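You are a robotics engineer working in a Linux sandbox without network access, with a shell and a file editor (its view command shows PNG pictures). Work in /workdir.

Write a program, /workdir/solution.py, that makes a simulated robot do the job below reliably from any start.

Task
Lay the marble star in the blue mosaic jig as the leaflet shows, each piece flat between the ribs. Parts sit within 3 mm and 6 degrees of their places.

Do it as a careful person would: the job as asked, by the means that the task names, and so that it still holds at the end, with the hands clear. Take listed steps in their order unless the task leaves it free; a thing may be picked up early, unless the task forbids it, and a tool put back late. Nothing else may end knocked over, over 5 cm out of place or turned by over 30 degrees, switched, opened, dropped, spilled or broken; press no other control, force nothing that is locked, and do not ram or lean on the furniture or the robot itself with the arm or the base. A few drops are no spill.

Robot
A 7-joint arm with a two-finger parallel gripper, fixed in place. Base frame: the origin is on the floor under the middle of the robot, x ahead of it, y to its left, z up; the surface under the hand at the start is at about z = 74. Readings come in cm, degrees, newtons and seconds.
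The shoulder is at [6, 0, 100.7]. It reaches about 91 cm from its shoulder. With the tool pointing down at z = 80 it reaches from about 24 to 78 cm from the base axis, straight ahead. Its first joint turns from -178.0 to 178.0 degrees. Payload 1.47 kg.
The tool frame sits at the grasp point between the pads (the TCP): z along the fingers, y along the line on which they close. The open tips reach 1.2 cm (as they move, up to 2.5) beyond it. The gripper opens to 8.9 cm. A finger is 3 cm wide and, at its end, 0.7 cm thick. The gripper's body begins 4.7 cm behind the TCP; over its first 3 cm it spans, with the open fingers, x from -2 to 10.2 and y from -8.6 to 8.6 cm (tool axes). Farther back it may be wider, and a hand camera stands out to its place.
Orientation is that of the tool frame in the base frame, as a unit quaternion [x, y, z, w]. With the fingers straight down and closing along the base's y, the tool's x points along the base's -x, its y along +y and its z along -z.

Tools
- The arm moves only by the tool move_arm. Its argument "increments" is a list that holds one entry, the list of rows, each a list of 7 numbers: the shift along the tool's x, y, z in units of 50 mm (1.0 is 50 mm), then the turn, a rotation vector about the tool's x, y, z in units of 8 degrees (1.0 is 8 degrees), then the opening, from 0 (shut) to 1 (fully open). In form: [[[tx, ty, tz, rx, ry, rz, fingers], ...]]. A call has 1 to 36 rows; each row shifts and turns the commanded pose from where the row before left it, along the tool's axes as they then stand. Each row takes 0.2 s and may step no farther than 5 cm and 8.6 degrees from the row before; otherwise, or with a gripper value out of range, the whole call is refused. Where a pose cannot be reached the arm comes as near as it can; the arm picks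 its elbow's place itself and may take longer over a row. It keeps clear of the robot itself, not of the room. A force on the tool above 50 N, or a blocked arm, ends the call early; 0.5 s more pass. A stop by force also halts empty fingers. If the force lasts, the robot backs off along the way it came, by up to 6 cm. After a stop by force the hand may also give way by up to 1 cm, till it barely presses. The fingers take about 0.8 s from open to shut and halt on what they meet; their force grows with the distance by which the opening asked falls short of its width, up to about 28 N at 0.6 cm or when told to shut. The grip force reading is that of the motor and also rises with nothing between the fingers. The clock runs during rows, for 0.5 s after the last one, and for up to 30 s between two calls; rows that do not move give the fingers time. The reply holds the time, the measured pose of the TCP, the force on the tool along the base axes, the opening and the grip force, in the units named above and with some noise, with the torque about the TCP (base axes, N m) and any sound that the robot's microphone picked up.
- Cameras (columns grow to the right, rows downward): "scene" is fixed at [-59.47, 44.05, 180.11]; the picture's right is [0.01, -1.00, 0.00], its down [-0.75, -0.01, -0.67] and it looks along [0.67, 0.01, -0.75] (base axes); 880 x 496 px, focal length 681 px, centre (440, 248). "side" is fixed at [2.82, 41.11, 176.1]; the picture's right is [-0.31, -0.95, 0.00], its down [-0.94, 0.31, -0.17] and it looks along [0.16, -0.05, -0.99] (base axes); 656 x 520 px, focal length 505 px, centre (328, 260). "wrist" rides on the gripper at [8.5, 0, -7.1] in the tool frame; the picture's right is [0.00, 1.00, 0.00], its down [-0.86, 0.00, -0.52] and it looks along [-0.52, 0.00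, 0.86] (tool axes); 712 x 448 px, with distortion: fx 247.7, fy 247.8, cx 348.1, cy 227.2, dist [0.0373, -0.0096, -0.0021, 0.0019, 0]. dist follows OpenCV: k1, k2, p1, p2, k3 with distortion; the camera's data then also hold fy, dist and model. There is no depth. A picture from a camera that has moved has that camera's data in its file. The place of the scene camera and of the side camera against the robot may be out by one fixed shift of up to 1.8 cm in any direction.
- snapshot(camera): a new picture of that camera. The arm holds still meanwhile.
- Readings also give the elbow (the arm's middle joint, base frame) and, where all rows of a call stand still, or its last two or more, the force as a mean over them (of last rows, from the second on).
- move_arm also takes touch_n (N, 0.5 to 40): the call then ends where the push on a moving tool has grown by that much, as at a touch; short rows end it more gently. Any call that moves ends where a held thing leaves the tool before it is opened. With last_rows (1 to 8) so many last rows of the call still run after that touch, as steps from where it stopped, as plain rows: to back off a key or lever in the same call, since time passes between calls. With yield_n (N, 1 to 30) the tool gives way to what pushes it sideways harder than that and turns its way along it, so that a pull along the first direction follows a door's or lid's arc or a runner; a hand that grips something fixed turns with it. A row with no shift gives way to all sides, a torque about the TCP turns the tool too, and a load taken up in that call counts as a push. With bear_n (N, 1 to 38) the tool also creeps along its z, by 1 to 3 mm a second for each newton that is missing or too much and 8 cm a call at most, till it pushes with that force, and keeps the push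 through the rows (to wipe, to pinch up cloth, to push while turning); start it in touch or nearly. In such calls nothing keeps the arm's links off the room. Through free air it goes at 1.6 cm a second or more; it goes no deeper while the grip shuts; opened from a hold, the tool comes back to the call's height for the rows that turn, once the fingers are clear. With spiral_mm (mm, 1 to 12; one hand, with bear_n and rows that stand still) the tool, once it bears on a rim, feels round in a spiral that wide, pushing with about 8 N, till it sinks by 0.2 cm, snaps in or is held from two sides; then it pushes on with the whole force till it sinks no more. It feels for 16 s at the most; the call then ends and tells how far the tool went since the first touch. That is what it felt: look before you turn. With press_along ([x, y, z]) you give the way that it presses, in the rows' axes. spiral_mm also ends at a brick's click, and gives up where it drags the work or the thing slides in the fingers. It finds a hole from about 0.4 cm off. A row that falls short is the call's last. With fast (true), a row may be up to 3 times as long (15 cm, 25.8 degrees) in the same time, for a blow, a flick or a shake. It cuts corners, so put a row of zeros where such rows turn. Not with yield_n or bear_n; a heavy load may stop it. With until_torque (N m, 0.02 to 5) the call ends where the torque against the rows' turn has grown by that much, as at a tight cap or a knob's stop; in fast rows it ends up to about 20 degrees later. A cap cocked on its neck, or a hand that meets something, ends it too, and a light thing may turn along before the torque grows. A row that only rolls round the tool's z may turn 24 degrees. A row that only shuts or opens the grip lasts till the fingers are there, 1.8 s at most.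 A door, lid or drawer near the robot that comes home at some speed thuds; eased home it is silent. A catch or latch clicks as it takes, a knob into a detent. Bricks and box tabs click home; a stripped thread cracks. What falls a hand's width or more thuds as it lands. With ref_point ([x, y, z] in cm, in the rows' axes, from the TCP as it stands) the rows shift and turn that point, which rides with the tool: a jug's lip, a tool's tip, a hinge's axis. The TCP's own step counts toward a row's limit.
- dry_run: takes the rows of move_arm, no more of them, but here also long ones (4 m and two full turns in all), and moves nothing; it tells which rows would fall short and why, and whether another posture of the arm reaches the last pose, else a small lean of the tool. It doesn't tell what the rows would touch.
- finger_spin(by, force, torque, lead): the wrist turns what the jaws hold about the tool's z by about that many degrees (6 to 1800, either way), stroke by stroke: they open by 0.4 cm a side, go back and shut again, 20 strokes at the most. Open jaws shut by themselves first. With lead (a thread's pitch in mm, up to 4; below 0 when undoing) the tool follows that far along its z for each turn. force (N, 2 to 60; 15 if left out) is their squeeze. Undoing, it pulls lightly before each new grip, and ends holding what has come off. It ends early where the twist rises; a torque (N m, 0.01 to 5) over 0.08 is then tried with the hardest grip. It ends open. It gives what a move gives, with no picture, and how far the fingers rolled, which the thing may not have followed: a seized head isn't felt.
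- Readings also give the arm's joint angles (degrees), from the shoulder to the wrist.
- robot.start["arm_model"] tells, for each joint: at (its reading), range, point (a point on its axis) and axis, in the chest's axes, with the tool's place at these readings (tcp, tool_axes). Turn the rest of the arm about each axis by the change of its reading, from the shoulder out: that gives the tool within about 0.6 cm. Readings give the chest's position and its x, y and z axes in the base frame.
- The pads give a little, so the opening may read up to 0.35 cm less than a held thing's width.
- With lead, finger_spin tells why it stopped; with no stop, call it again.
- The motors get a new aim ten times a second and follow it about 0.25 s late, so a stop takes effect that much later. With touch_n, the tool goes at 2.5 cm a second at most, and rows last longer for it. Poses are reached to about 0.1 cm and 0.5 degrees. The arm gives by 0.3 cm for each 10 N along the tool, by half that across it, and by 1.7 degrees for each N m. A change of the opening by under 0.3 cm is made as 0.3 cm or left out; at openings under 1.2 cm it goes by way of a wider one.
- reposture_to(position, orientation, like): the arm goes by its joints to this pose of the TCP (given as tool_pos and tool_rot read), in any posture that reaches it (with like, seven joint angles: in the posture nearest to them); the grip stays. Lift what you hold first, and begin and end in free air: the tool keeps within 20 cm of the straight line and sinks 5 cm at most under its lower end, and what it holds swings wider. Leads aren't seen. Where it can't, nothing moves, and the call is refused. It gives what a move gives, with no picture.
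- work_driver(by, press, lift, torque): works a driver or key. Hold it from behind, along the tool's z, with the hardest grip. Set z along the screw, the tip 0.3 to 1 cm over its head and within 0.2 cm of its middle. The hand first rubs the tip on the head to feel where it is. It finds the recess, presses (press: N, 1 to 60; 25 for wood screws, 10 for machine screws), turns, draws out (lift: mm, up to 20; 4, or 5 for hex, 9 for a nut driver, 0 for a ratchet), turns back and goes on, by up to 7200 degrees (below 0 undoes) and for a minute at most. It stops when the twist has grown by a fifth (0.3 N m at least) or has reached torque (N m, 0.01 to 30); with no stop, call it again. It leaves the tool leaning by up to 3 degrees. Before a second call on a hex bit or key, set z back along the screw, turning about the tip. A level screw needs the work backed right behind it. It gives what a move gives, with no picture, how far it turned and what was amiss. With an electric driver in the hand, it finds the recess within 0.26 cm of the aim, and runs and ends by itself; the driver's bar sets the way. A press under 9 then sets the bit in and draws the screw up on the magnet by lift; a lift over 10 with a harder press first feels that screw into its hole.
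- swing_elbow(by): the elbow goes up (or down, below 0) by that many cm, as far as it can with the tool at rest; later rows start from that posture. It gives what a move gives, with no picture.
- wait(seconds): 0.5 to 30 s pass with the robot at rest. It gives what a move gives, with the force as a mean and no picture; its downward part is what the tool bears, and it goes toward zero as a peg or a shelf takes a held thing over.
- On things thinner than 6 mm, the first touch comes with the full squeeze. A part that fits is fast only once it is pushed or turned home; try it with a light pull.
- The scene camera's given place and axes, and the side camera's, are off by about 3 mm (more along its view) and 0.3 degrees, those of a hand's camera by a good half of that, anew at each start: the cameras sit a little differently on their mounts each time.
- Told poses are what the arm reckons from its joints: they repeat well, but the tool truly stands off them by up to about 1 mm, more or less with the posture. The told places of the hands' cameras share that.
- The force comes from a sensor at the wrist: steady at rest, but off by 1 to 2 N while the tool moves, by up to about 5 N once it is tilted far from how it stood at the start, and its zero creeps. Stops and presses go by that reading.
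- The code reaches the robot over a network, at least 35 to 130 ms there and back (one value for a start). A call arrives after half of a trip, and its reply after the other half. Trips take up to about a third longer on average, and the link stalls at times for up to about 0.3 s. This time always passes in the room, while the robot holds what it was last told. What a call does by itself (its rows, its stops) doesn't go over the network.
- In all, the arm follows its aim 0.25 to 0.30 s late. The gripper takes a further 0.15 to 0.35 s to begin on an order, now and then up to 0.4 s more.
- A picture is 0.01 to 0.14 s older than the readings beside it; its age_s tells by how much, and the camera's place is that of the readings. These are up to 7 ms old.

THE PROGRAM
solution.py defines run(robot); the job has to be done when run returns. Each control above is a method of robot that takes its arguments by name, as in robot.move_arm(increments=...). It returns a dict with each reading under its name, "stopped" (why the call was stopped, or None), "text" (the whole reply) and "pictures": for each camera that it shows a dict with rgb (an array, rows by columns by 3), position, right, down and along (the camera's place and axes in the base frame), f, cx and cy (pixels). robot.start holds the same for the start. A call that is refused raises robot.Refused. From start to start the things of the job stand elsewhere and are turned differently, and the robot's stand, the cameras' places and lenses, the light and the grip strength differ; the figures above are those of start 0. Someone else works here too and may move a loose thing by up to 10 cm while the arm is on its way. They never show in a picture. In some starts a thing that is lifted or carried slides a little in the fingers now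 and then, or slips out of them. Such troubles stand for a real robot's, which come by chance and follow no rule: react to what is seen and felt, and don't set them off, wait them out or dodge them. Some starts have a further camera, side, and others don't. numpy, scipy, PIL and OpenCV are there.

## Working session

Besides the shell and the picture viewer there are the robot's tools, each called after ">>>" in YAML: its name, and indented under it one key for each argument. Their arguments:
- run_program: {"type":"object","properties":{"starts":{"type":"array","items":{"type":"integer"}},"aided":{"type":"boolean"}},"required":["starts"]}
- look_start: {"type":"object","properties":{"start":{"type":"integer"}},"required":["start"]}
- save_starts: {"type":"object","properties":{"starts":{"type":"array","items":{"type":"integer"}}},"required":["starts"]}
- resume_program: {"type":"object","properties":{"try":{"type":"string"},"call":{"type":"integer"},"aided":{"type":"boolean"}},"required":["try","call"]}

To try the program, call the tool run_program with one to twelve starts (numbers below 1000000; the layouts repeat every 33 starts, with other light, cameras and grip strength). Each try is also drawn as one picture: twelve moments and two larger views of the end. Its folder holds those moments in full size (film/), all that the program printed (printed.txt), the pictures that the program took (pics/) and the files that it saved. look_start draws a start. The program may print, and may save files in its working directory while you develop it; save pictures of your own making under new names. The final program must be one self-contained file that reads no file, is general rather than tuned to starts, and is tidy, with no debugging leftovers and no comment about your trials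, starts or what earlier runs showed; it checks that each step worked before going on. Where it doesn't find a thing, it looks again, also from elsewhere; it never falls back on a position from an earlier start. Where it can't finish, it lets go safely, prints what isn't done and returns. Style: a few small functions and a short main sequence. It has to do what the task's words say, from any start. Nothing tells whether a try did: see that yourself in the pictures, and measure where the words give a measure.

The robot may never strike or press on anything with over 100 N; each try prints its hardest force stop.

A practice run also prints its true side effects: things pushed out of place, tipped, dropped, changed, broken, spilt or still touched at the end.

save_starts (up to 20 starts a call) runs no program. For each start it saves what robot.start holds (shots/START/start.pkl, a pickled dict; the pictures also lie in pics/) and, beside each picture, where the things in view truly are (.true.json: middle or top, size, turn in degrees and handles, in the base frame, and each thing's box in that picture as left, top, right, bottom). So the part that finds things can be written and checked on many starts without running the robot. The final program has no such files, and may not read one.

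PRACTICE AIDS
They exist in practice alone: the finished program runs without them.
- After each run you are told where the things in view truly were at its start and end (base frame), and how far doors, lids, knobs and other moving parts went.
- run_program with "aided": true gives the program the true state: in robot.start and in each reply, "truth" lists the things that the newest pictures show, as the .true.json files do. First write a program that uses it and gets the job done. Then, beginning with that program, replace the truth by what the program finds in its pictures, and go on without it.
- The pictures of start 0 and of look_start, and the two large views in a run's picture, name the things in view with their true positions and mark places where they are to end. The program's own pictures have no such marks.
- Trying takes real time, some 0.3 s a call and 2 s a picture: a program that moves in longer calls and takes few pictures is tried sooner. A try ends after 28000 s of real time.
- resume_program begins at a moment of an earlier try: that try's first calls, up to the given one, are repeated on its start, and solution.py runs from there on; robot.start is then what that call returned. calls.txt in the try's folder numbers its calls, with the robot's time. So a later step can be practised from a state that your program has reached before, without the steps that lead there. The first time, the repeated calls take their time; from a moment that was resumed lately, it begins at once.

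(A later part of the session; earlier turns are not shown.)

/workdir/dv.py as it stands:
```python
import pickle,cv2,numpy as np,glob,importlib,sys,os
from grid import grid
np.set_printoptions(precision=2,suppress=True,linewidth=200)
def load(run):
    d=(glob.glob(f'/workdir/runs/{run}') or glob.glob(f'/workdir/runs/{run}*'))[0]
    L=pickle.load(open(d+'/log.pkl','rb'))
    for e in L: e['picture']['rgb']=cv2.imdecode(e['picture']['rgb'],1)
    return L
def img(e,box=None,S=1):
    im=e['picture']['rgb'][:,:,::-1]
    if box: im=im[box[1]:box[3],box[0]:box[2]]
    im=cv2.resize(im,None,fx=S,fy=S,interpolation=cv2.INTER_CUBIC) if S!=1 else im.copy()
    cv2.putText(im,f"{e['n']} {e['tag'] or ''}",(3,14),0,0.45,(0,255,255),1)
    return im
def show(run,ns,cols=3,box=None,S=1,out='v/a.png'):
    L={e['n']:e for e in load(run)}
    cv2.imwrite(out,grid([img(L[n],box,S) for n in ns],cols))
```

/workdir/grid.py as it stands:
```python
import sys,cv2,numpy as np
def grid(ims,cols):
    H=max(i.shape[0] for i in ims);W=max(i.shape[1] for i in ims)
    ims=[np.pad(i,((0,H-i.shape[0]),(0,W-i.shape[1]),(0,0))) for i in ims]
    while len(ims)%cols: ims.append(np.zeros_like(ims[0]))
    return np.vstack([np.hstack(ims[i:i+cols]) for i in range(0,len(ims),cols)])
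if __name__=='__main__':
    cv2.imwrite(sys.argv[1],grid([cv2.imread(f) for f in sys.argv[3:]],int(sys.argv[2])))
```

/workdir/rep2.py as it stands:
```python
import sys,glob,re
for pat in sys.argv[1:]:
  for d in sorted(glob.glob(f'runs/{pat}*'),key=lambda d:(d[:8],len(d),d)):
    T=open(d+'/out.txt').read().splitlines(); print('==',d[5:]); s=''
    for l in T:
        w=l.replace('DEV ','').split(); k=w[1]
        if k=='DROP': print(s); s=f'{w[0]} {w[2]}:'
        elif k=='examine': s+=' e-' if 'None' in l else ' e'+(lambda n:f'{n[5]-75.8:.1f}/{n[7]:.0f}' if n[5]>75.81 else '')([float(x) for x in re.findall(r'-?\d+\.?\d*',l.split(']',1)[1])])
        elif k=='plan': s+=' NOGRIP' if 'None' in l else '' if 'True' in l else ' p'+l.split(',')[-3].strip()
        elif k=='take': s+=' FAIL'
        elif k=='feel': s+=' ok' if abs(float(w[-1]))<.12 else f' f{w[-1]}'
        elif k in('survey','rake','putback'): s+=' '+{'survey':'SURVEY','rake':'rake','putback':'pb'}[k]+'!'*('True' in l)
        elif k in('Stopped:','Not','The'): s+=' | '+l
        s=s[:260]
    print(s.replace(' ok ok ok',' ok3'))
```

>>> run_program:
  starts: [106,111,124,126]
  aided: true

```text
start 106: the program ran to its end; ended at 1469 s after 760 calls; force stops 0; side effects: none; picture: runs/023_start106/film.png
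truly, at the start (base frame, cm): green marble diamond middle [37.4, 29.3, 74.9], turned -4.0 degrees; red marble diamond middle [50.1, 29.1, 74.9], turned 1.0 degrees; green marble diamond middle [57.7, 0.7, 74.9], turned 140.0 degrees; red marble diamond middle [64.7, 28.9, 74.9], turned -24.0 degrees; green marble diamond middle [68.8, 0.5, 74.9], turned 96.0 degrees; red marble diamond middle [38.6, -1.7, 74.9], turned -10.0 degrees; green marble diamond middle [37.2, 9.1, 74.9], turned -56.0 degrees; red marble diamond middle [38.9, 21.0, 74.9], turned 10.0 degrees; white marble triangle middle [50.5, 36.3, 74.9], turned -119.0 degrees; white marble triangle middle [38.7, -11.5, 74.9], turned 112.0 degrees; white marble triangle middle [65.3, 37.9, 74.9], turned -1.0 degrees; white marble triangle middle [48.2, 2.9, 74.9], turned -89.0 degrees; black marble square middle [34.4, 37.9, 74.9], turned 5.0 degrees; black marble square middle [53.8, -9.7, 74.9], turned -56.0 degrees; black marble square middle [47.8, 44.1, 74.9], turned 0.0 degrees; black marble square middle [79.1, -11.1, 74.9], turned -171.0 degrees
truly, at the end (base frame, cm):

start 111: the program ran to its end; ended at 1404 s after 717 calls; force stops 0; side effects: none; picture: runs/023_start111/film.png
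truly, at the start (base frame, cm): green marble diamond middle [62.7, 42.5, 74.9], turned 161.0 degrees; red marble diamond middle [40.9, 35.4, 74.9], turned -8.0 degrees; green marble diamond middle [44.0, 5.3, 74.9], turned -71.0 degrees; red marble diamond middle [59.7, 31.8, 74.9], turned -48.0 degrees; green marble diamond middle [55.6, 4.2, 74.9], turned 1.0 degrees; red marble diamond middle [33.4, 0.8, 74.9], turned -111.0 degrees; green marble diamond middle [31.7, 14.3, 74.9], turned -55.0 degrees; red marble diamond middle [31.5, 26.9, 74.9], turned -39.0 degrees; white marble triangle middle [31.1, 36.4, 74.9], turned 82.0 degrees; white marble triangle middle [40.1, -8.1, 74.9], turned -77.0 degrees; white marble triangle middle [64.3, 18.2, 74.9], turned -94.0 degrees; white marble triangle middle [49.7, -4.9, 74.9], turned 36.0 degrees; black marble square middle [32.4, 43.9, 74.9], turned -115.0 degrees; black marble square middle [58.7, -6.8, 74.9], turned -6.0 degrees; black marble square middle [44.9, 43.4, 74.9], turned 150.0 degrees; black marble square middle [66.6, -6.4, 74.9], turned 179.0 degrees
truly, at the end (base frame, cm):

start 124: the program ran to its end; ended at 1425 s after 742 calls; force stops 0; side effects: none; picture: runs/023_start124/film.png
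truly, at the start (base frame, cm): green marble diamond middle [33.9, 14.5, 74.9], turned -6.0 degrees; red marble diamond middle [44.7, 14.2, 74.9], turned -1.0 degrees; green marble diamond middle [49.8, -14.4, 74.9], turned -2.0 degrees; red marble diamond middle [55.9, 13.9, 74.9], turned 0.0 degrees; green marble diamond middle [61.5, -16.2, 74.9], turned -88.0 degrees; red marble diamond middle [31.7, -15.8, 74.9], turned -5.0 degrees; green marble diamond middle [32.4, -4.3, 74.9], turned 59.0 degrees; red marble diamond middle [33.1, 6.9, 74.9], turned 157.0 degrees; white marble triangle middle [41.0, 23.2, 74.9], turned -88.0 degrees; white marble triangle middle [30.9, -25.4, 74.9], turned 155.0 degrees; white marble triangle middle [60.9, 25.2, 74.9], turned 179.0 degrees; white marble triangle middle [50.9, -24.0, 74.9], turned 5.0 degrees; black marble square middle [31.7, 21.6, 74.9], turned -106.0 degrees; black marble square middle [41.0, -23.7, 74.9], turned 125.0 degrees; black marble square middle [50.0, 21.3, 74.9], turned 15.0 degrees; black marble square middle [66.4, -26.1, 74.9], turned -113.0 degrees
truly, at the end (base frame, cm):

start 126: the program ran to its end; ended at 1501 s after 757 calls; force stops 0; side effects: none; picture: runs/023_start126/film.png
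truly, at the start (base frame, cm): green marble diamond middle [29.5, 36.1, 74.9], turned 52.0 degrees; red marble diamond middle [63.5, 39.8, 74.9], turned -94.0 degrees; green marble diamond middle [45.3, 5.5, 74.9], turned 0.0 degrees; red marble diamond middle [51.1, 35.9, 74.9], turned -7.0 degrees; green marble diamond middle [61.6, 4.5, 74.9], turned 17.0 degrees; red marble diamond middle [33.4, 4.9, 74.9], turned 12.0 degrees; green marble diamond middle [32.5, 14.4, 74.9], turned -33.0 degrees; red marble diamond middle [36.5, 25.6, 74.9], turned -150.0 degrees; white marble triangle middle [39.9, 42.1, 74.9], turned -86.0 degrees; white marble triangle middle [29.7, -3.4, 74.9], turned 162.0 degrees; white marble triangle middle [51.3, 44.3, 74.9], turned -36.0 degrees; white marble triangle middle [54.5, -3.5, 74.9], turned -55.0 degrees; black marble square middle [34.9, 48.5, 74.9], turned 2.0 degrees; black marble square middle [37.0, -6.4, 74.9], turned -167.0 degrees; black marble square middle [64.7, 13.7, 74.9], turned -82.0 degrees; black marble square middle [64.5, -6.5, 74.9], turned 169.0 degrees
truly, at the end (base frame, cm):
```

```bash
cd /workdir && python rep2.py 023 | grep -E "==|SURVEY|FAIL|NOGRIP|rake|\|" | cut -c1-170; python -c "
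from dv import *
ims=[]
for r in (106,111,124,126):
    L=load(f'023_start{r}/'); e=[e for e in L if e['tag']=='inspect'][-1]; ims.append(img(e,(176,30,536,360)))
cv2.imwrite('v/a.png',grid(ims,4))"
```

```text
== 023_start106
 SURVEY e
[417] white: e1.0/43 e0.9/26 p0.68 FAIL e0.1/89 p1.13 pb! e ok e
[701] black: e2.3/4 e2.4/5 p1.26 pb e ok3 ok3 ok3 ok ok | [760] The star is laid.
== 023_start111
 SURVEY e
[384] white: e1.7/30 p1.62 FAIL e1.1/1 e1.0/7 p1.28 pb e ok e
[684] black: e ok3 ok3 | [717] The star is laid.
== 023_start124
 SURVEY e
[689] black: e2.4/0 p1.1 pb e ok3 ok3 ok3 ok | [742] The star is laid.
== 023_start126
 SURVEY e
[280] red: e2.5/2 e2.4/6 p1.29 pb e ok e FAIL e e
[698] black: e2.5/4 e2.4/4 p1.25 pb e ok3 ok3 ok3 ok ok | [757] The star is laid.
```

View /workdir/v/a.png

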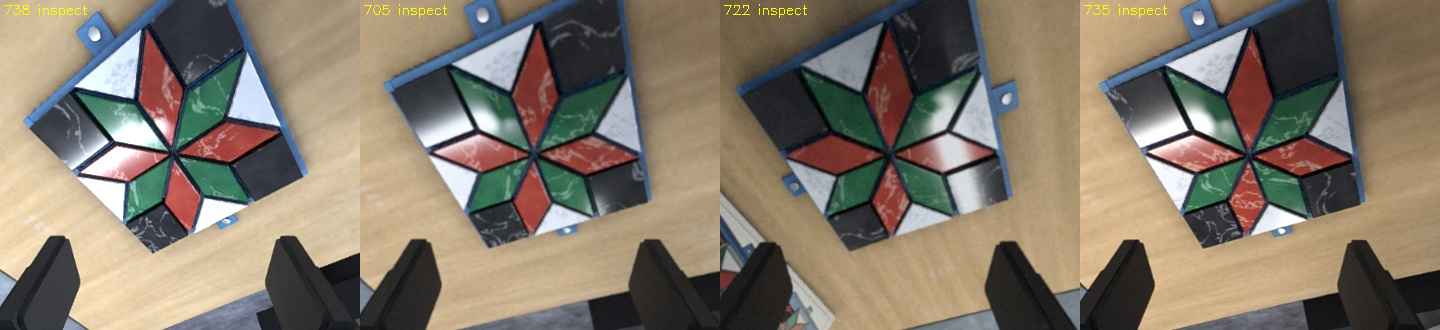

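```bash
cd /workdir && cat build.sh && wc -l src/*.py && grep -n "DEV" src/a_head.py src/b_view.py src/c_arm.py src/d_pieces.py src/e_job.py
```

```text
#!/bin/bash
# build.sh main-part [dev]
cd /workdir; cat src/a_head.py src/b_view.py src/c_arm.py src/d_pieces.py $(ls src/[e-w]_*.py 2>/dev/null) $@ > solution.py
   74 src/a_head.py
  231 src/b_view.py
  175 src/c_arm.py
  363 src/d_pieces.py
  593 src/e_job.py
   17 src/x_drop.py
   54 src/x_exp1.py
   28 src/x_exp2.py
   18 src/x_exp3.py
   12 src/x_exp4.py
   35 src/x_exp5.py
   11 src/x_resume.py
   37 src/z_dev.py
 1648 total
src/e_job.py:149:        print("DEV jig", self.jig[:2, 3], round(yaw_of(self.jig), 2), mount, round(found, 2))
src/e_job.py:154:        print("DEV lugs", lug_share(views, self.jig), lug_share(views, self.jig @ frame(yaw=90)))
src/e_job.py:164:        print("DEV sag", round(above, 3))
src/e_job.py:191:            print("DEV sheets", [np.r_[s[:2, 3], yaw_of(s)].round(1) for s in self.sheets])
src/e_job.py:196:        print("DEV survey", [(p.colour[0], *p.place.round(), round(p.score, 2)) for p in self.loose])
src/e_job.py:283:            print("DEV examine", piece.colour, piece.place, seen and (seen.place, round(yaw_of(seen.pose), 1), round(tilt_of(seen.pose)), round(seen.score, 2)))
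src/e_job.py:342:        print("DEV rake", start, pull, width, self.room([start], width), arm.slack(start))
src/e_job.py:361:            print("DEV grip", arm.opening, arm.reading["gripper_force"], arm.reading["contact_force"], "depth", round(grip.depth, 2))
src/e_job.py:364:        print("DEV take failed", round(grip.depth, 2))
src/e_job.py:378:        print("DEV check", (np.linalg.inv(tool) @ pose)[:3, 3], round(grip.local[0, 3], 2), sides)
src/e_job.py:401:        print("DEV sight", (np.linalg.inv(self.arm.pose) @ pose)[:3, 3] - (np.linalg.inv(self.arm.pose) @ guess)[:3, 3], "tilt", round(tilt_of(pose), 1), sides)
src/e_job.py:426:            print("DEV lower", arm.place - stance[:3], arm.reading["stopped"])
src/e_job.py:455:            print("DEV feel", cell.colour, round(above, 3))
src/e_job.py:489:        print("DEV putback", spot, on_edge)
src/e_job.py:514:        print("DEV stray", pose[:2, 3] + back[:2])
src/e_job.py:532:        print("DEV plan", grip and (grip.pinch.heading, grip.stance[3:], grip.pinch.middle[:2], round(grip.depth, 2), round(grip.cost, 2), grip.exact))
src/e_job.py:567:                print("DEV inspect", cell.colour, round(face, 2))
```

```bash
cd /workdir && cat src/a_head.py src/b_view.py
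```

```text
"""Lay the marble star in the blue jig: green diamonds, red diamonds, white triangles, black squares.

Lengths are in cm, angles in degrees, forces in N. Poses are 4 x 4 matrices in the base frame.
"""
from contextlib import suppress
from copy import copy
from dataclasses import dataclass
from functools import cached_property
from itertools import product

import cv2
import numpy as np
from scipy.ndimage import gaussian_filter1d, map_coordinates
from scipy.optimize import least_squares
from scipy.spatial import ConvexHull
from scipy.spatial.transform import Rotation

TABLE = 74.0
THICK = 1.8                      # of every piece
STAR = 5.4                       # edge of the star, along the middle of a rib
RIM_IN, RIM_OUT = 9.13, 9.79     # half widths of the jig's rim
LUG = 2.4                        # size of the lugs by which the jig is screwed down
FLOOR, RIB, RIM = 0.8, 1.13, 1.2  # heights in the jig, over the table
FULL_OPEN, PAD = 8.89, 3.0       # the gripper's opening and the width of a finger


# ---------------------------------------------------------------- geometry

def wrap(angle, period=360.0):
    return (angle + period / 2) % period - period / 2


def unit(angle):
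    return np.array([np.cos(np.radians(angle)), np.sin(np.radians(angle)), 0.0])


def frame(xyz=(0, 0, 0), yaw=0.0, pitch=0.0, roll=0.0):
    pose = np.eye(4)
    pose[:3, :3] = Rotation.from_euler("ZYX", [yaw, pitch, roll], degrees=True).as_matrix()
    pose[:3, 3] = xyz
    return pose


def nudged(pose, step):
    """The pose shifted by step[:3] and turned by step[3:], both along its own axes."""
    change = frame(step[:3])
    change[:3, :3] = Rotation.from_rotvec(step[3:], degrees=True).as_matrix()
    return pose @ change


def apply(pose, points):
    return np.asarray(points, float) @ pose[:3, :3].T + pose[:3, 3]


def yaw_of(pose):
    return np.degrees(np.arctan2(pose[1, 0], pose[0, 0]))


def tilt_of(pose):
    return np.degrees(np.arccos(min(1.0, abs(pose[2, 2]))))


def flat_distance(a, b):
    return np.hypot(a[0] - b[0], a[1] - b[1])


def lattice(xs, ys, zs):
    return np.stack(np.meshgrid(xs, ys, zs, indexing="ij"), -1).reshape(-1, 3).astype(float)


def robust(errors, scale):
    """Lets errors beyond the scale count for little in a fit."""
    return scale * np.arcsinh(errors / scale)


# ---------------------------------------------------------------- pictures

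WOOD, BLUE, GREEN, RED, WHITE, GREY, BLACK, OTHER, HIDDEN = range(9)


def materials(rgb):
    """Labels each pixel by its colour and brightness against those of the table's wood."""
    r, g, b = np.moveaxis(np.log(cv2.GaussianBlur(rgb, (0, 0), 0.7) + 8), -1, 0)
    u, v, light = r - g, b - g, (r + g + b) / 3
    wood = (u > 0.03) & (u < 0.35) & (v < -0.1) & (light > 4.3)
    base = [np.median(x[wood]) for x in (u, v, light)] if wood.mean() > 0.02 else (0.17, -0.26, 5.0)
    u, v, light = u - base[0], v - base[1], light - base[2]
    return np.uint8(np.select(
        [(u < -0.34) & (v > 0.33), (u < -0.3) & (v < 0.25), u > 0.2, (abs(u) < 0.14) & (v < 0.13) & (light > -0.7),
         light < -0.4, (v > 0.13) & (light > 0.05), v > 0.13],
        [BLUE, GREEN, RED, WOOD, BLACK, WHITE, GREY], OTHER))


def told_pose(picture):
    u, _, vt = np.linalg.svd(np.array([picture[k] for k in ("right", "down", "along")]).T)
    pose = frame(picture["position"])
    pose[:3, :3] = u @ vt
    return pose


class View:
    """A picture with its camera."""

    def __init__(self, picture, pose):
        self.rgb = np.float32(picture["rgb"])
        self.pose = pose
        self.focal = np.array([picture["f"], picture.get("fy", picture["f"])])
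        self.centre = np.array([picture["cx"], picture["cy"]])
        self.dist = np.array(picture.get("dist", np.zeros(5)), float)
        self.labels = materials(self.rgb)
        self.clear = np.zeros(self.rgb.shape[:2], np.uint8)
        self.clear[3:-3, 3:-3] = 1

    def project(self, points, pose=None):
        pose = self.pose if pose is None else pose
        q = (points - pose[:3, 3]) @ pose[:3, :3]
        depth = np.maximum(q[..., 2], 1e-3)
        x, y = np.clip(q[..., 0] / depth, -2, 2), np.clip(q[..., 1] / depth, -2, 2)
        k1, k2, p1, p2, k3 = self.dist
        r = x * x + y * y
        gain = 1 + r * (k1 + r * (k2 + r * k3))
        return self.centre + self.focal * np.stack(
            [x * gain + 2 * p1 * x * y + p2 * (r + 2 * x * x),
             y * gain + p1 * (r + 2 * y * y) + 2 * p2 * x * y], -1)

    def hide(self, corners, margin=2):
        """Marks a convex body as standing in the way."""
        local = apply(np.linalg.inv(self.pose), corners)
        ahead = np.abs(local[:, :2]).max(1) < 2 * local[:, 2]
        if ahead.any():
            hull = cv2.convexHull(np.int32(self.project(corners[ahead]).round()))
            cv2.fillConvexPoly(self.clear, hull, 0)
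            cv2.polylines(self.clear, [hull], True, 0, 2 * margin)

    def without(self, bodies):
        """A copy of the view with these bodies hidden."""
        view = copy(self)
        view.clear = self.clear.copy()
        for corners in bodies:
            view.hide(corners)
        return view

    def sample(self, pixels):
        """Colours at the pixels (rows x columns x 2), and where they show the room."""
        pixels = np.float32(pixels)
        return (cv2.remap(self.rgb, pixels, None, cv2.INTER_CUBIC),
                cv2.remap(self.clear, pixels, None, cv2.INTER_NEAREST) > 0)

    def labels_at(self, points):
        pixels = np.int32(self.project(points).round())
        x, y = pixels[..., 0].clip(0, self.clear.shape[1] - 1), pixels[..., 1].clip(0, self.clear.shape[0] - 1)
        return np.where(self.clear[y, x], self.labels[y, x], HIDDEN)

    def from_above(self, grid, z):
        """The picture redrawn on a level grid at height z."""
        return self.sample(self.project(np.dstack([grid, np.full(grid.shape[:2], z)])))

    def profiles(self, points, normals, offsets):
        """Colours across edges: gives the pixels, their normals, the colours and which are usable."""
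        at = self.project(points)
        along = self.project(points + 0.01 * np.cross(normals, [0, 0, 1])) - at
        along /= np.linalg.norm(along, axis=1, keepdims=True) + 1e-9
        across = along[:, ::-1] * [-1, 1]
        across *= np.sign(np.sum((self.project(points + 0.01 * normals) - at) * across, 1))[:, None]
        line = at[:, None] + offsets[:, None] * across[:, None]
        colours, clear = zip(*(self.sample(line + k * along[:, None]) for k in (-1.5, -0.5, 0.5, 1.5)))
        return at, across, np.mean(colours, 0), np.all(clear, (0, 2))


def level_grid(centre, half, step):
    ticks = np.arange(-half, half + step / 2, step)
    return np.dstack(np.meshgrid(centre[0] + ticks, centre[1] + ticks))


def is_blue(rgb):
    r, g, b = np.moveaxis(rgb, -1, 0)
    return (r < 0.62 * b) & (g < 0.92 * b) & (g > 1.15 * r) & (b > 45)


def peaks(score, offsets):
    """For each row of the score: the offset of its peak, and its height (0 where it has none)."""
    rows, best = np.arange(len(score)), score.argmax(1)
    k = best.clip(1, len(offsets) - 2)
    a, b, c = score[rows, k - 1], score[rows, k], score[rows, k + 1]
    shift = np.clip((a - c) / (2 * (a - 2 * b + c) - 1e-9), -1, 1)
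    return offsets[k] + shift * (offsets[1] - offsets[0]), np.where(best == k, b, 0)


# ---------------------------------------------------------------- the jig

def spot_jig(view, centre, half):
    """Rough pose of the blue square in a view, and how much of it shows."""
    step = 0.3
    grid = level_grid(centre, half, step)
    rgb, clear = view.from_above(grid, TABLE + RIM)
    blue = np.float32(is_blue(rgb) & clear)
    local = level_grid((0, 0), 17, step)
    best = (0.0, None)
    for yaw in np.arange(-45, 45, 1.5):
        side = np.abs(local @ frame(yaw=yaw)[:2, :2]).max(2)
        inside, ring = side < RIM_OUT, (side >= RIM_OUT) & (side < RIM_OUT + 2)
        score = cv2.filter2D(blue, -1, np.float32(1.0 * inside - ring) / inside.sum(), borderType=cv2.BORDER_CONSTANT)
        k = np.unravel_index(score.argmax(), score.shape)
        if score[k] > best[0]:
            best = (score[k], frame([*grid[k], TABLE], yaw))
    return best


def jig_edges():
    """Points and normals in the jig's frame: outer rim edge (sort 0), inner rim edge (1), ribs (2)."""
    rows = []
    for angle in range(0, 360, 90):
        out = unit(angle)
        for t in np.linspace(-8.5, 8.5, 25):
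            rows.append((out * RIM_OUT + t * unit(angle + 90) + [0, 0, RIM], out, 0))
            rows.append((out * RIM_IN + t * unit(angle + 90) + [0, 0, RIM], -out, 1))
    for angle in range(0, 360, 45):
        for start, way in ((0, angle), (1, angle + 45), (1, angle - 45)):
            for t in np.linspace(0.2, 0.8, 5):
                rows.append((STAR * (start * unit(angle) + t * unit(way)) + [0, 0, RIB], unit(way + 90), 2))
    return [np.array(column) for column in zip(*rows)]


def match_jig(view, jig, search):
    """Finds the jig's edges near where they should be: (jig points, pixels, pixel normals)."""
    points, normals, sort = jig_edges()
    offsets = np.arange(-search - 2, search + 2.1, 0.25)
    at, across, colours, clear = view.profiles(apply(jig, points), normals @ jig[:3, :3].T, offsets)
    grey = np.log(colours.mean(2) + 10)
    slope = gaussian_filter1d(grey, 2, axis=1, order=1) * 4
    ridge = -gaussian_filter1d(grey, 3, axis=1, order=2) * 16
    score = np.choose(sort[:, None], [np.abs(slope), -slope, ridge])
    shift, strength = peaks(score[:, 8:-8], offsets[8:-8])
    good = clear & (strength > 0.02) & is_blue(np.where(sort[:, None] == 0, colours[:, 0], colours.mean(1)))
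    return points[good], (at + shift[:, None] * across)[good], across[good]


def fit_jig(views, jig):
    """Fits a nudge of the hand's camera on its mount (6 numbers) and the jig's x, y and yaw.

    Gives the jig's pose, the nudge and the share of the jig's edges that were found.
    """
    def moved(x):
        return nudged(jig, [x[6], x[7], 0, 0, 0, x[8]])

    def errors(x):
        return np.concatenate([np.sum((view.project(apply(moved(x), points), nudged(told, x[:6])) - pixels) * across, 1)
                               for view, told, (points, pixels, across) in zip(views, poses, matches)])

    x, spread, poses = np.zeros(9), np.r_[[0.3] * 6, 2, 2, 5], [view.pose for view in views]
    for search in (7, 5, 3, 2, 1.5):
        matches = [match_jig(view, moved(x), search) for view in views]
        x = least_squares(lambda x: np.r_[robust(errors(x), 0.3), 0.4 * x / spread], x, x_scale=spread).x
        for view, told in zip(views, poses):
            view.pose = nudged(told, x[:6])
    return moved(x), x[:6], np.sum(np.abs(errors(x)) < 0.5) / (len(views) * len(jig_edges()[0]))


def lug_share(views, jig):
    """How much blue there is where the lugs should be, at both ends of the jig's x axis."""
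    out = RIM_OUT + LUG * np.linspace(0.3, 0.9, 4)
    points = apply(jig, lattice(np.r_[out, -out], LUG * np.linspace(-0.4, 0.4, 5), [FLOOR]))
    return np.mean([view.labels_at(points) == BLUE for view in views])


# ---------------------------------------------------------------- the leaflets

SHEET_WIDTH, SHEET_HEIGHT, SHEET_LEAN = 42.0, 29.7, 30.0
UP_SHEET = frame(pitch=SHEET_LEAN)[:3, 2]


def spot_leaflets(views, jig, bearing):
    """The sheets that lean behind the jig. A sheet's frame lies in the middle of its foot, z up along it."""
    step, found = 0.5, []
    xs, ys, ups = np.arange(RIM_OUT + 2, 45, step), np.arange(-100, 70, step), (-1.0, 1.0, 3.0, 6.0, 9.0)
    half = round(SHEET_WIDTH / 2 / step)
    ends = np.r_[[-1] * 3, [1] * 3, [0] * (2 * half - 5), [1] * 3, [-1] * 3] / 6
    for yaw in bearing + np.arange(-50, 50, 2):
        if abs(wrap(yaw - yaw_of(jig), 90)) > 12:
            continue
        base = frame(jig[:3, 3], yaw)
        points = apply(base, lattice(xs, ys, [0]) + np.outer(ups, UP_SHEET)[:, None]).reshape(len(ups), len(xs), -1, 3)
        labels = np.array([view.labels_at(points) for view in views])
        seen = np.sum(labels != HIDDEN, 0)
        paper = np.sum((labels == WHITE) | (labels == GREY), 0) / np.maximum(seen, 1)
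        foot = cv2.blur((paper[1] - paper[0]) * (seen[0] > 0), (2 * half + 1, 3))
        score = foot + 0.4 * cv2.filter2D(paper[1:].mean(0), -1, ends[None]) * (foot > 0.25)
        found += [(score[i, j], base @ frame([xs[i], ys[j], 0], pitch=SHEET_LEAN))
                  for j, i in enumerate(score.argmax(0)) if score[i, j] > 0.45]
    sheets = []
    for _, pose in sorted(found, key=lambda f: -f[0]):
        if all(abs(apply(np.linalg.inv(sheet), pose[:3, 3])[1]) > SHEET_WIDTH - 4 for sheet in sheets):
            sheets.append(pose)
    return sheets


def sheet_points(sheet):
    return apply(sheet, lattice([0], np.linspace(-0.5, 0.5, 22) * SHEET_WIDTH, np.linspace(0, SHEET_HEIGHT, 16)))


def sheet_distance(sheet, points):
    """How far the points are from the sheet and from the room behind it."""
    x, y, _ = apply(np.linalg.inv(sheet), points).T
    over = points[:, 2] - TABLE - SHEET_HEIGHT * UP_SHEET[2]
    return np.linalg.norm(np.maximum(0, [-x, np.abs(y) - SHEET_WIDTH / 2, over]), axis=0)
```

```bash
cd /workdir && cat src/c_arm.py
```

```text
# ---------------------------------------------------------------- the arm

MAX_TURN = 172.0
ARM_LENGTH, WRIST_OFFSET, HAND_LENGTH = 64.9, 7.6, 24.7


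def tip_length(width):
    """How far the finger tips reach beyond the TCP; they swing out on links as the gripper shuts."""
    return np.sqrt(5.5 ** 2 - (3.55 - (FULL_OPEN - width) / 2) ** 2) - 3.0


def stance_at(place, turn, lean=0.0, pitch=0.0):
    """How the hand stands: the TCP's x, y and z, then three angles.

    Turn is the direction of the hand's camera, counted from straight out from the shoulder; it is near the
    last joint's angle and so must not wrap. Lean tips the fingers away from the shoulder. Pitch tips them
    toward the camera's side, about the line on which they close.
    """
    return np.r_[place, turn, lean, pitch]


def shifted(stance, by):
    return stance + np.r_[by, 0, 0, 0]


def raised(stance, by):
    return shifted(stance, [0, 0, by])


def finger_parts(width):
    """The corners of the convex parts of both fingers and their links, in the tool frame."""
    pad, tip = width / 2, tip_length(width)
    parts = [lattice((-1.55, 1.55), (pad, pad + 0.75), (tip, tip - 4)),
             lattice((-1.55, 1.55), (pad + 0.3, pad + 1.3), (tip - 1.8, tip - 5)),
             np.vstack([lattice((-1.7, 1.7), (pad + 0.3, pad + 1.8), (tip - 3.6, tip - 5)),
                        lattice((-1.7, 1.7), (pad + 0.3, pad + 4.6), (tip - 6.4, tip - 7))])]
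    return [part * [1, side, 1] for part in parts for side in (1, -1)]


def hand_balls(width):
    """The hand as balls in the tool frame: rows of x, y, z and radius."""
    fingers = np.vstack(finger_parts(width))
    body = [(8.5, 0, -7.1, 2.4), (5, 0, -9, 3.5), (0, 0, -9, 5), (0, 0, -16, 6.5), (0, 0, -24, 6.5)]
    return np.vstack([np.c_[fingers, np.zeros(len(fingers))], body])


def hide_hand(view, tool, width):
    """Marks what the fingers, their links and the gripper's body cover in the hand's picture."""
    for part in finger_parts(width):
        view.hide(apply(tool, part), 1)
    view.clear[int(view.project(apply(tool, [2, 0, -4.4]))[1]):] = 0


class Arm:
    """Moves the hand through stances and takes pictures."""

    def __init__(self, robot):
        self.robot = robot
        self.reading = robot.start
        self.shoulder = np.add(robot.start["chest position"], robot.start["arm_model"]["point"][1])
        self.camera = np.linalg.inv(self.pose) @ told_pose(robot.start["pictures"]["wrist"])
        self.width = FULL_OPEN
        self.aim = self.pose
        self.stance = stance_at(self.place, self.turn_to(self.place, yaw_of(self.aim)))
        self.stance[3] = wrap(self.stance[3] + robot.start["joint angles"][6]) - robot.start["joint angles"][6]

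    @property
    def place(self):
        return np.array(self.reading["tool_pos"], float)

    @property
    def pose(self):
        pose = frame(self.place)
        pose[:3, :3] = Rotation.from_quat(self.reading["tool_rot"]).as_matrix()
        return pose

    @property
    def opening(self):
        return self.reading["gripper_width"]

    def bearing(self, point):
        return np.degrees(np.arctan2(point[1] - self.shoulder[1], point[0] - self.shoulder[0]))

    def out(self, distance, bearing, z):
        return np.r_[(self.shoulder + distance * unit(bearing))[:2], z]

    def turn_to(self, point, yaw):
        return wrap(yaw - self.bearing(point))

    def pose_at(self, stance):
        return frame(stance[:3], self.bearing(stance), -stance[4]) @ frame(yaw=stance[3], pitch=-stance[5], roll=180)

    def slack(self, stance):
        """How much farther the arm could stretch at the stance."""
        axis = self.pose_at(stance)[:3, 2]
        way = stance[:3] - HAND_LENGTH * axis - self.shoulder
        return ARM_LENGTH - np.hypot(way @ axis, np.linalg.norm(np.cross(way, axis)) - WRIST_OFFSET)

    def path(self, stances, step=4.0):
        """The way through the stances, cut into steps that a row can make."""
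        path = [np.array(stances[0], float)]
        for goal in np.array(stances[1:], float):
            start = path[-1]
            swing = np.abs(goal - start)[3:].sum() + 1.3 * abs(self.bearing(goal) - self.bearing(start))
            count = int(np.ceil(max(np.linalg.norm((goal - start)[:3]) / step, swing / 7.5, 1)))
            path += list(np.linspace(start, goal, count + 1)[1:])
        return path

    def rows(self, stances):
        """The rows that take the commanded pose through the stances."""
        rows = []
        for goal in map(self.pose_at, stances):
            step = np.linalg.inv(self.aim) @ goal
            turn = Rotation.from_matrix(step[:3, :3]).as_rotvec(degrees=True)
            step = np.r_[step[:3, 3] / max(1, np.linalg.norm(step[:3, 3]) / 4.9), turn / max(1, np.linalg.norm(turn) / 8.4)]
            self.aim = nudged(self.aim, step)
            rows.append([float(v) for v in (*step[:3] / 5, *step[3:] / 8, self.width / FULL_OPEN)])
        return rows

    def go(self, *stances, width=None, step=4.0, rest=1, **options):
        """Goes through the stances; tells whether it got there."""
        self.width = self.width if width is None else min(width, FULL_OPEN)
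        path = self.path([self.stance, *stances], step)
        path = path[1:] + [path[-1]] * rest
        for first in range(0, len(path), 36):
            part = path[first:first + 36]
            self.reading = self.robot.move_arm(increments=[self.rows(part)], **options)
            if self.reading["stopped"] or np.linalg.norm(self.place - self.aim[:3, 3]) > 0.8:
                self.aim = self.pose
                self.stance = np.r_[self.place, min(part, key=lambda s: np.linalg.norm(self.pose_at(s) - self.aim))[3:]]
                self.stance[3] += wrap(yaw_of(self.aim) - yaw_of(self.pose_at(self.stance)))
                return False
            self.stance = part[-1]
        if len(path) > rest + 2:
            self.correct_aim()
        return True

    def correct_aim(self):
        """Draws the reckoned commanded pose toward the measured one, so that errors don't add up."""
        off = np.linalg.inv(self.aim) @ self.pose
        step = np.r_[off[:3, 3], Rotation.from_matrix(off[:3, :3]).as_rotvec(degrees=True)]
        far = np.linalg.norm(step[:3]) > 0.2 or np.linalg.norm(step[3:]) > 0.8
        self.aim = nudged(self.aim, step * (1 if far else 0.25))

    def sink(self, stance, gently, **options):
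        """Goes to the stance from above, the last cm gently, and stops at a touch."""
        return self.go(*(raised(stance, h) for h in np.arange(round(gently * 10), -1, -1) / 10),
                       step=0.5, touch_n=3.5, **options)

    def grip(self, width):
        self.go(width=width, rest=4)

    def straighten(self):
        """Puts the elbow back on top and undoes the twist that the upper arm gathers as the hand turns."""
        if abs(self.reading["joint angles"][2]) > 30:
            self.reading = self.robot.swing_elbow(by=20)
        if abs(self.reading["joint angles"][2]) > 50:
            bearing, turn = self.bearing(self.place), self.stance[3]
            upright = stance_at(self.out(44, bearing, TABLE + 21), turn)
            self.go(raised(self.stance, max(0, upright[2] - self.stance[2])), upright)
            self.reading = self.robot.swing_elbow(by=20)
            with suppress(self.robot.Refused):
                self.reading = self.robot.reposture_to(
                    position=list(self.reading["tool_pos"]), orientation=list(self.reading["tool_rot"]),
                    like=[float(angle) for angle in (bearing, 0, 0, 120, 0, 60, -turn)])
            self.aim = self.pose

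    def look(self, camera="wrist"):
        picture = self.robot.snapshot(camera=camera)["pictures"][camera]
        if camera != "wrist":
            return View(picture, told_pose(picture))
        view = View(picture, self.pose @ self.camera)
        hide_hand(view, self.pose, self.opening)
        return view
```

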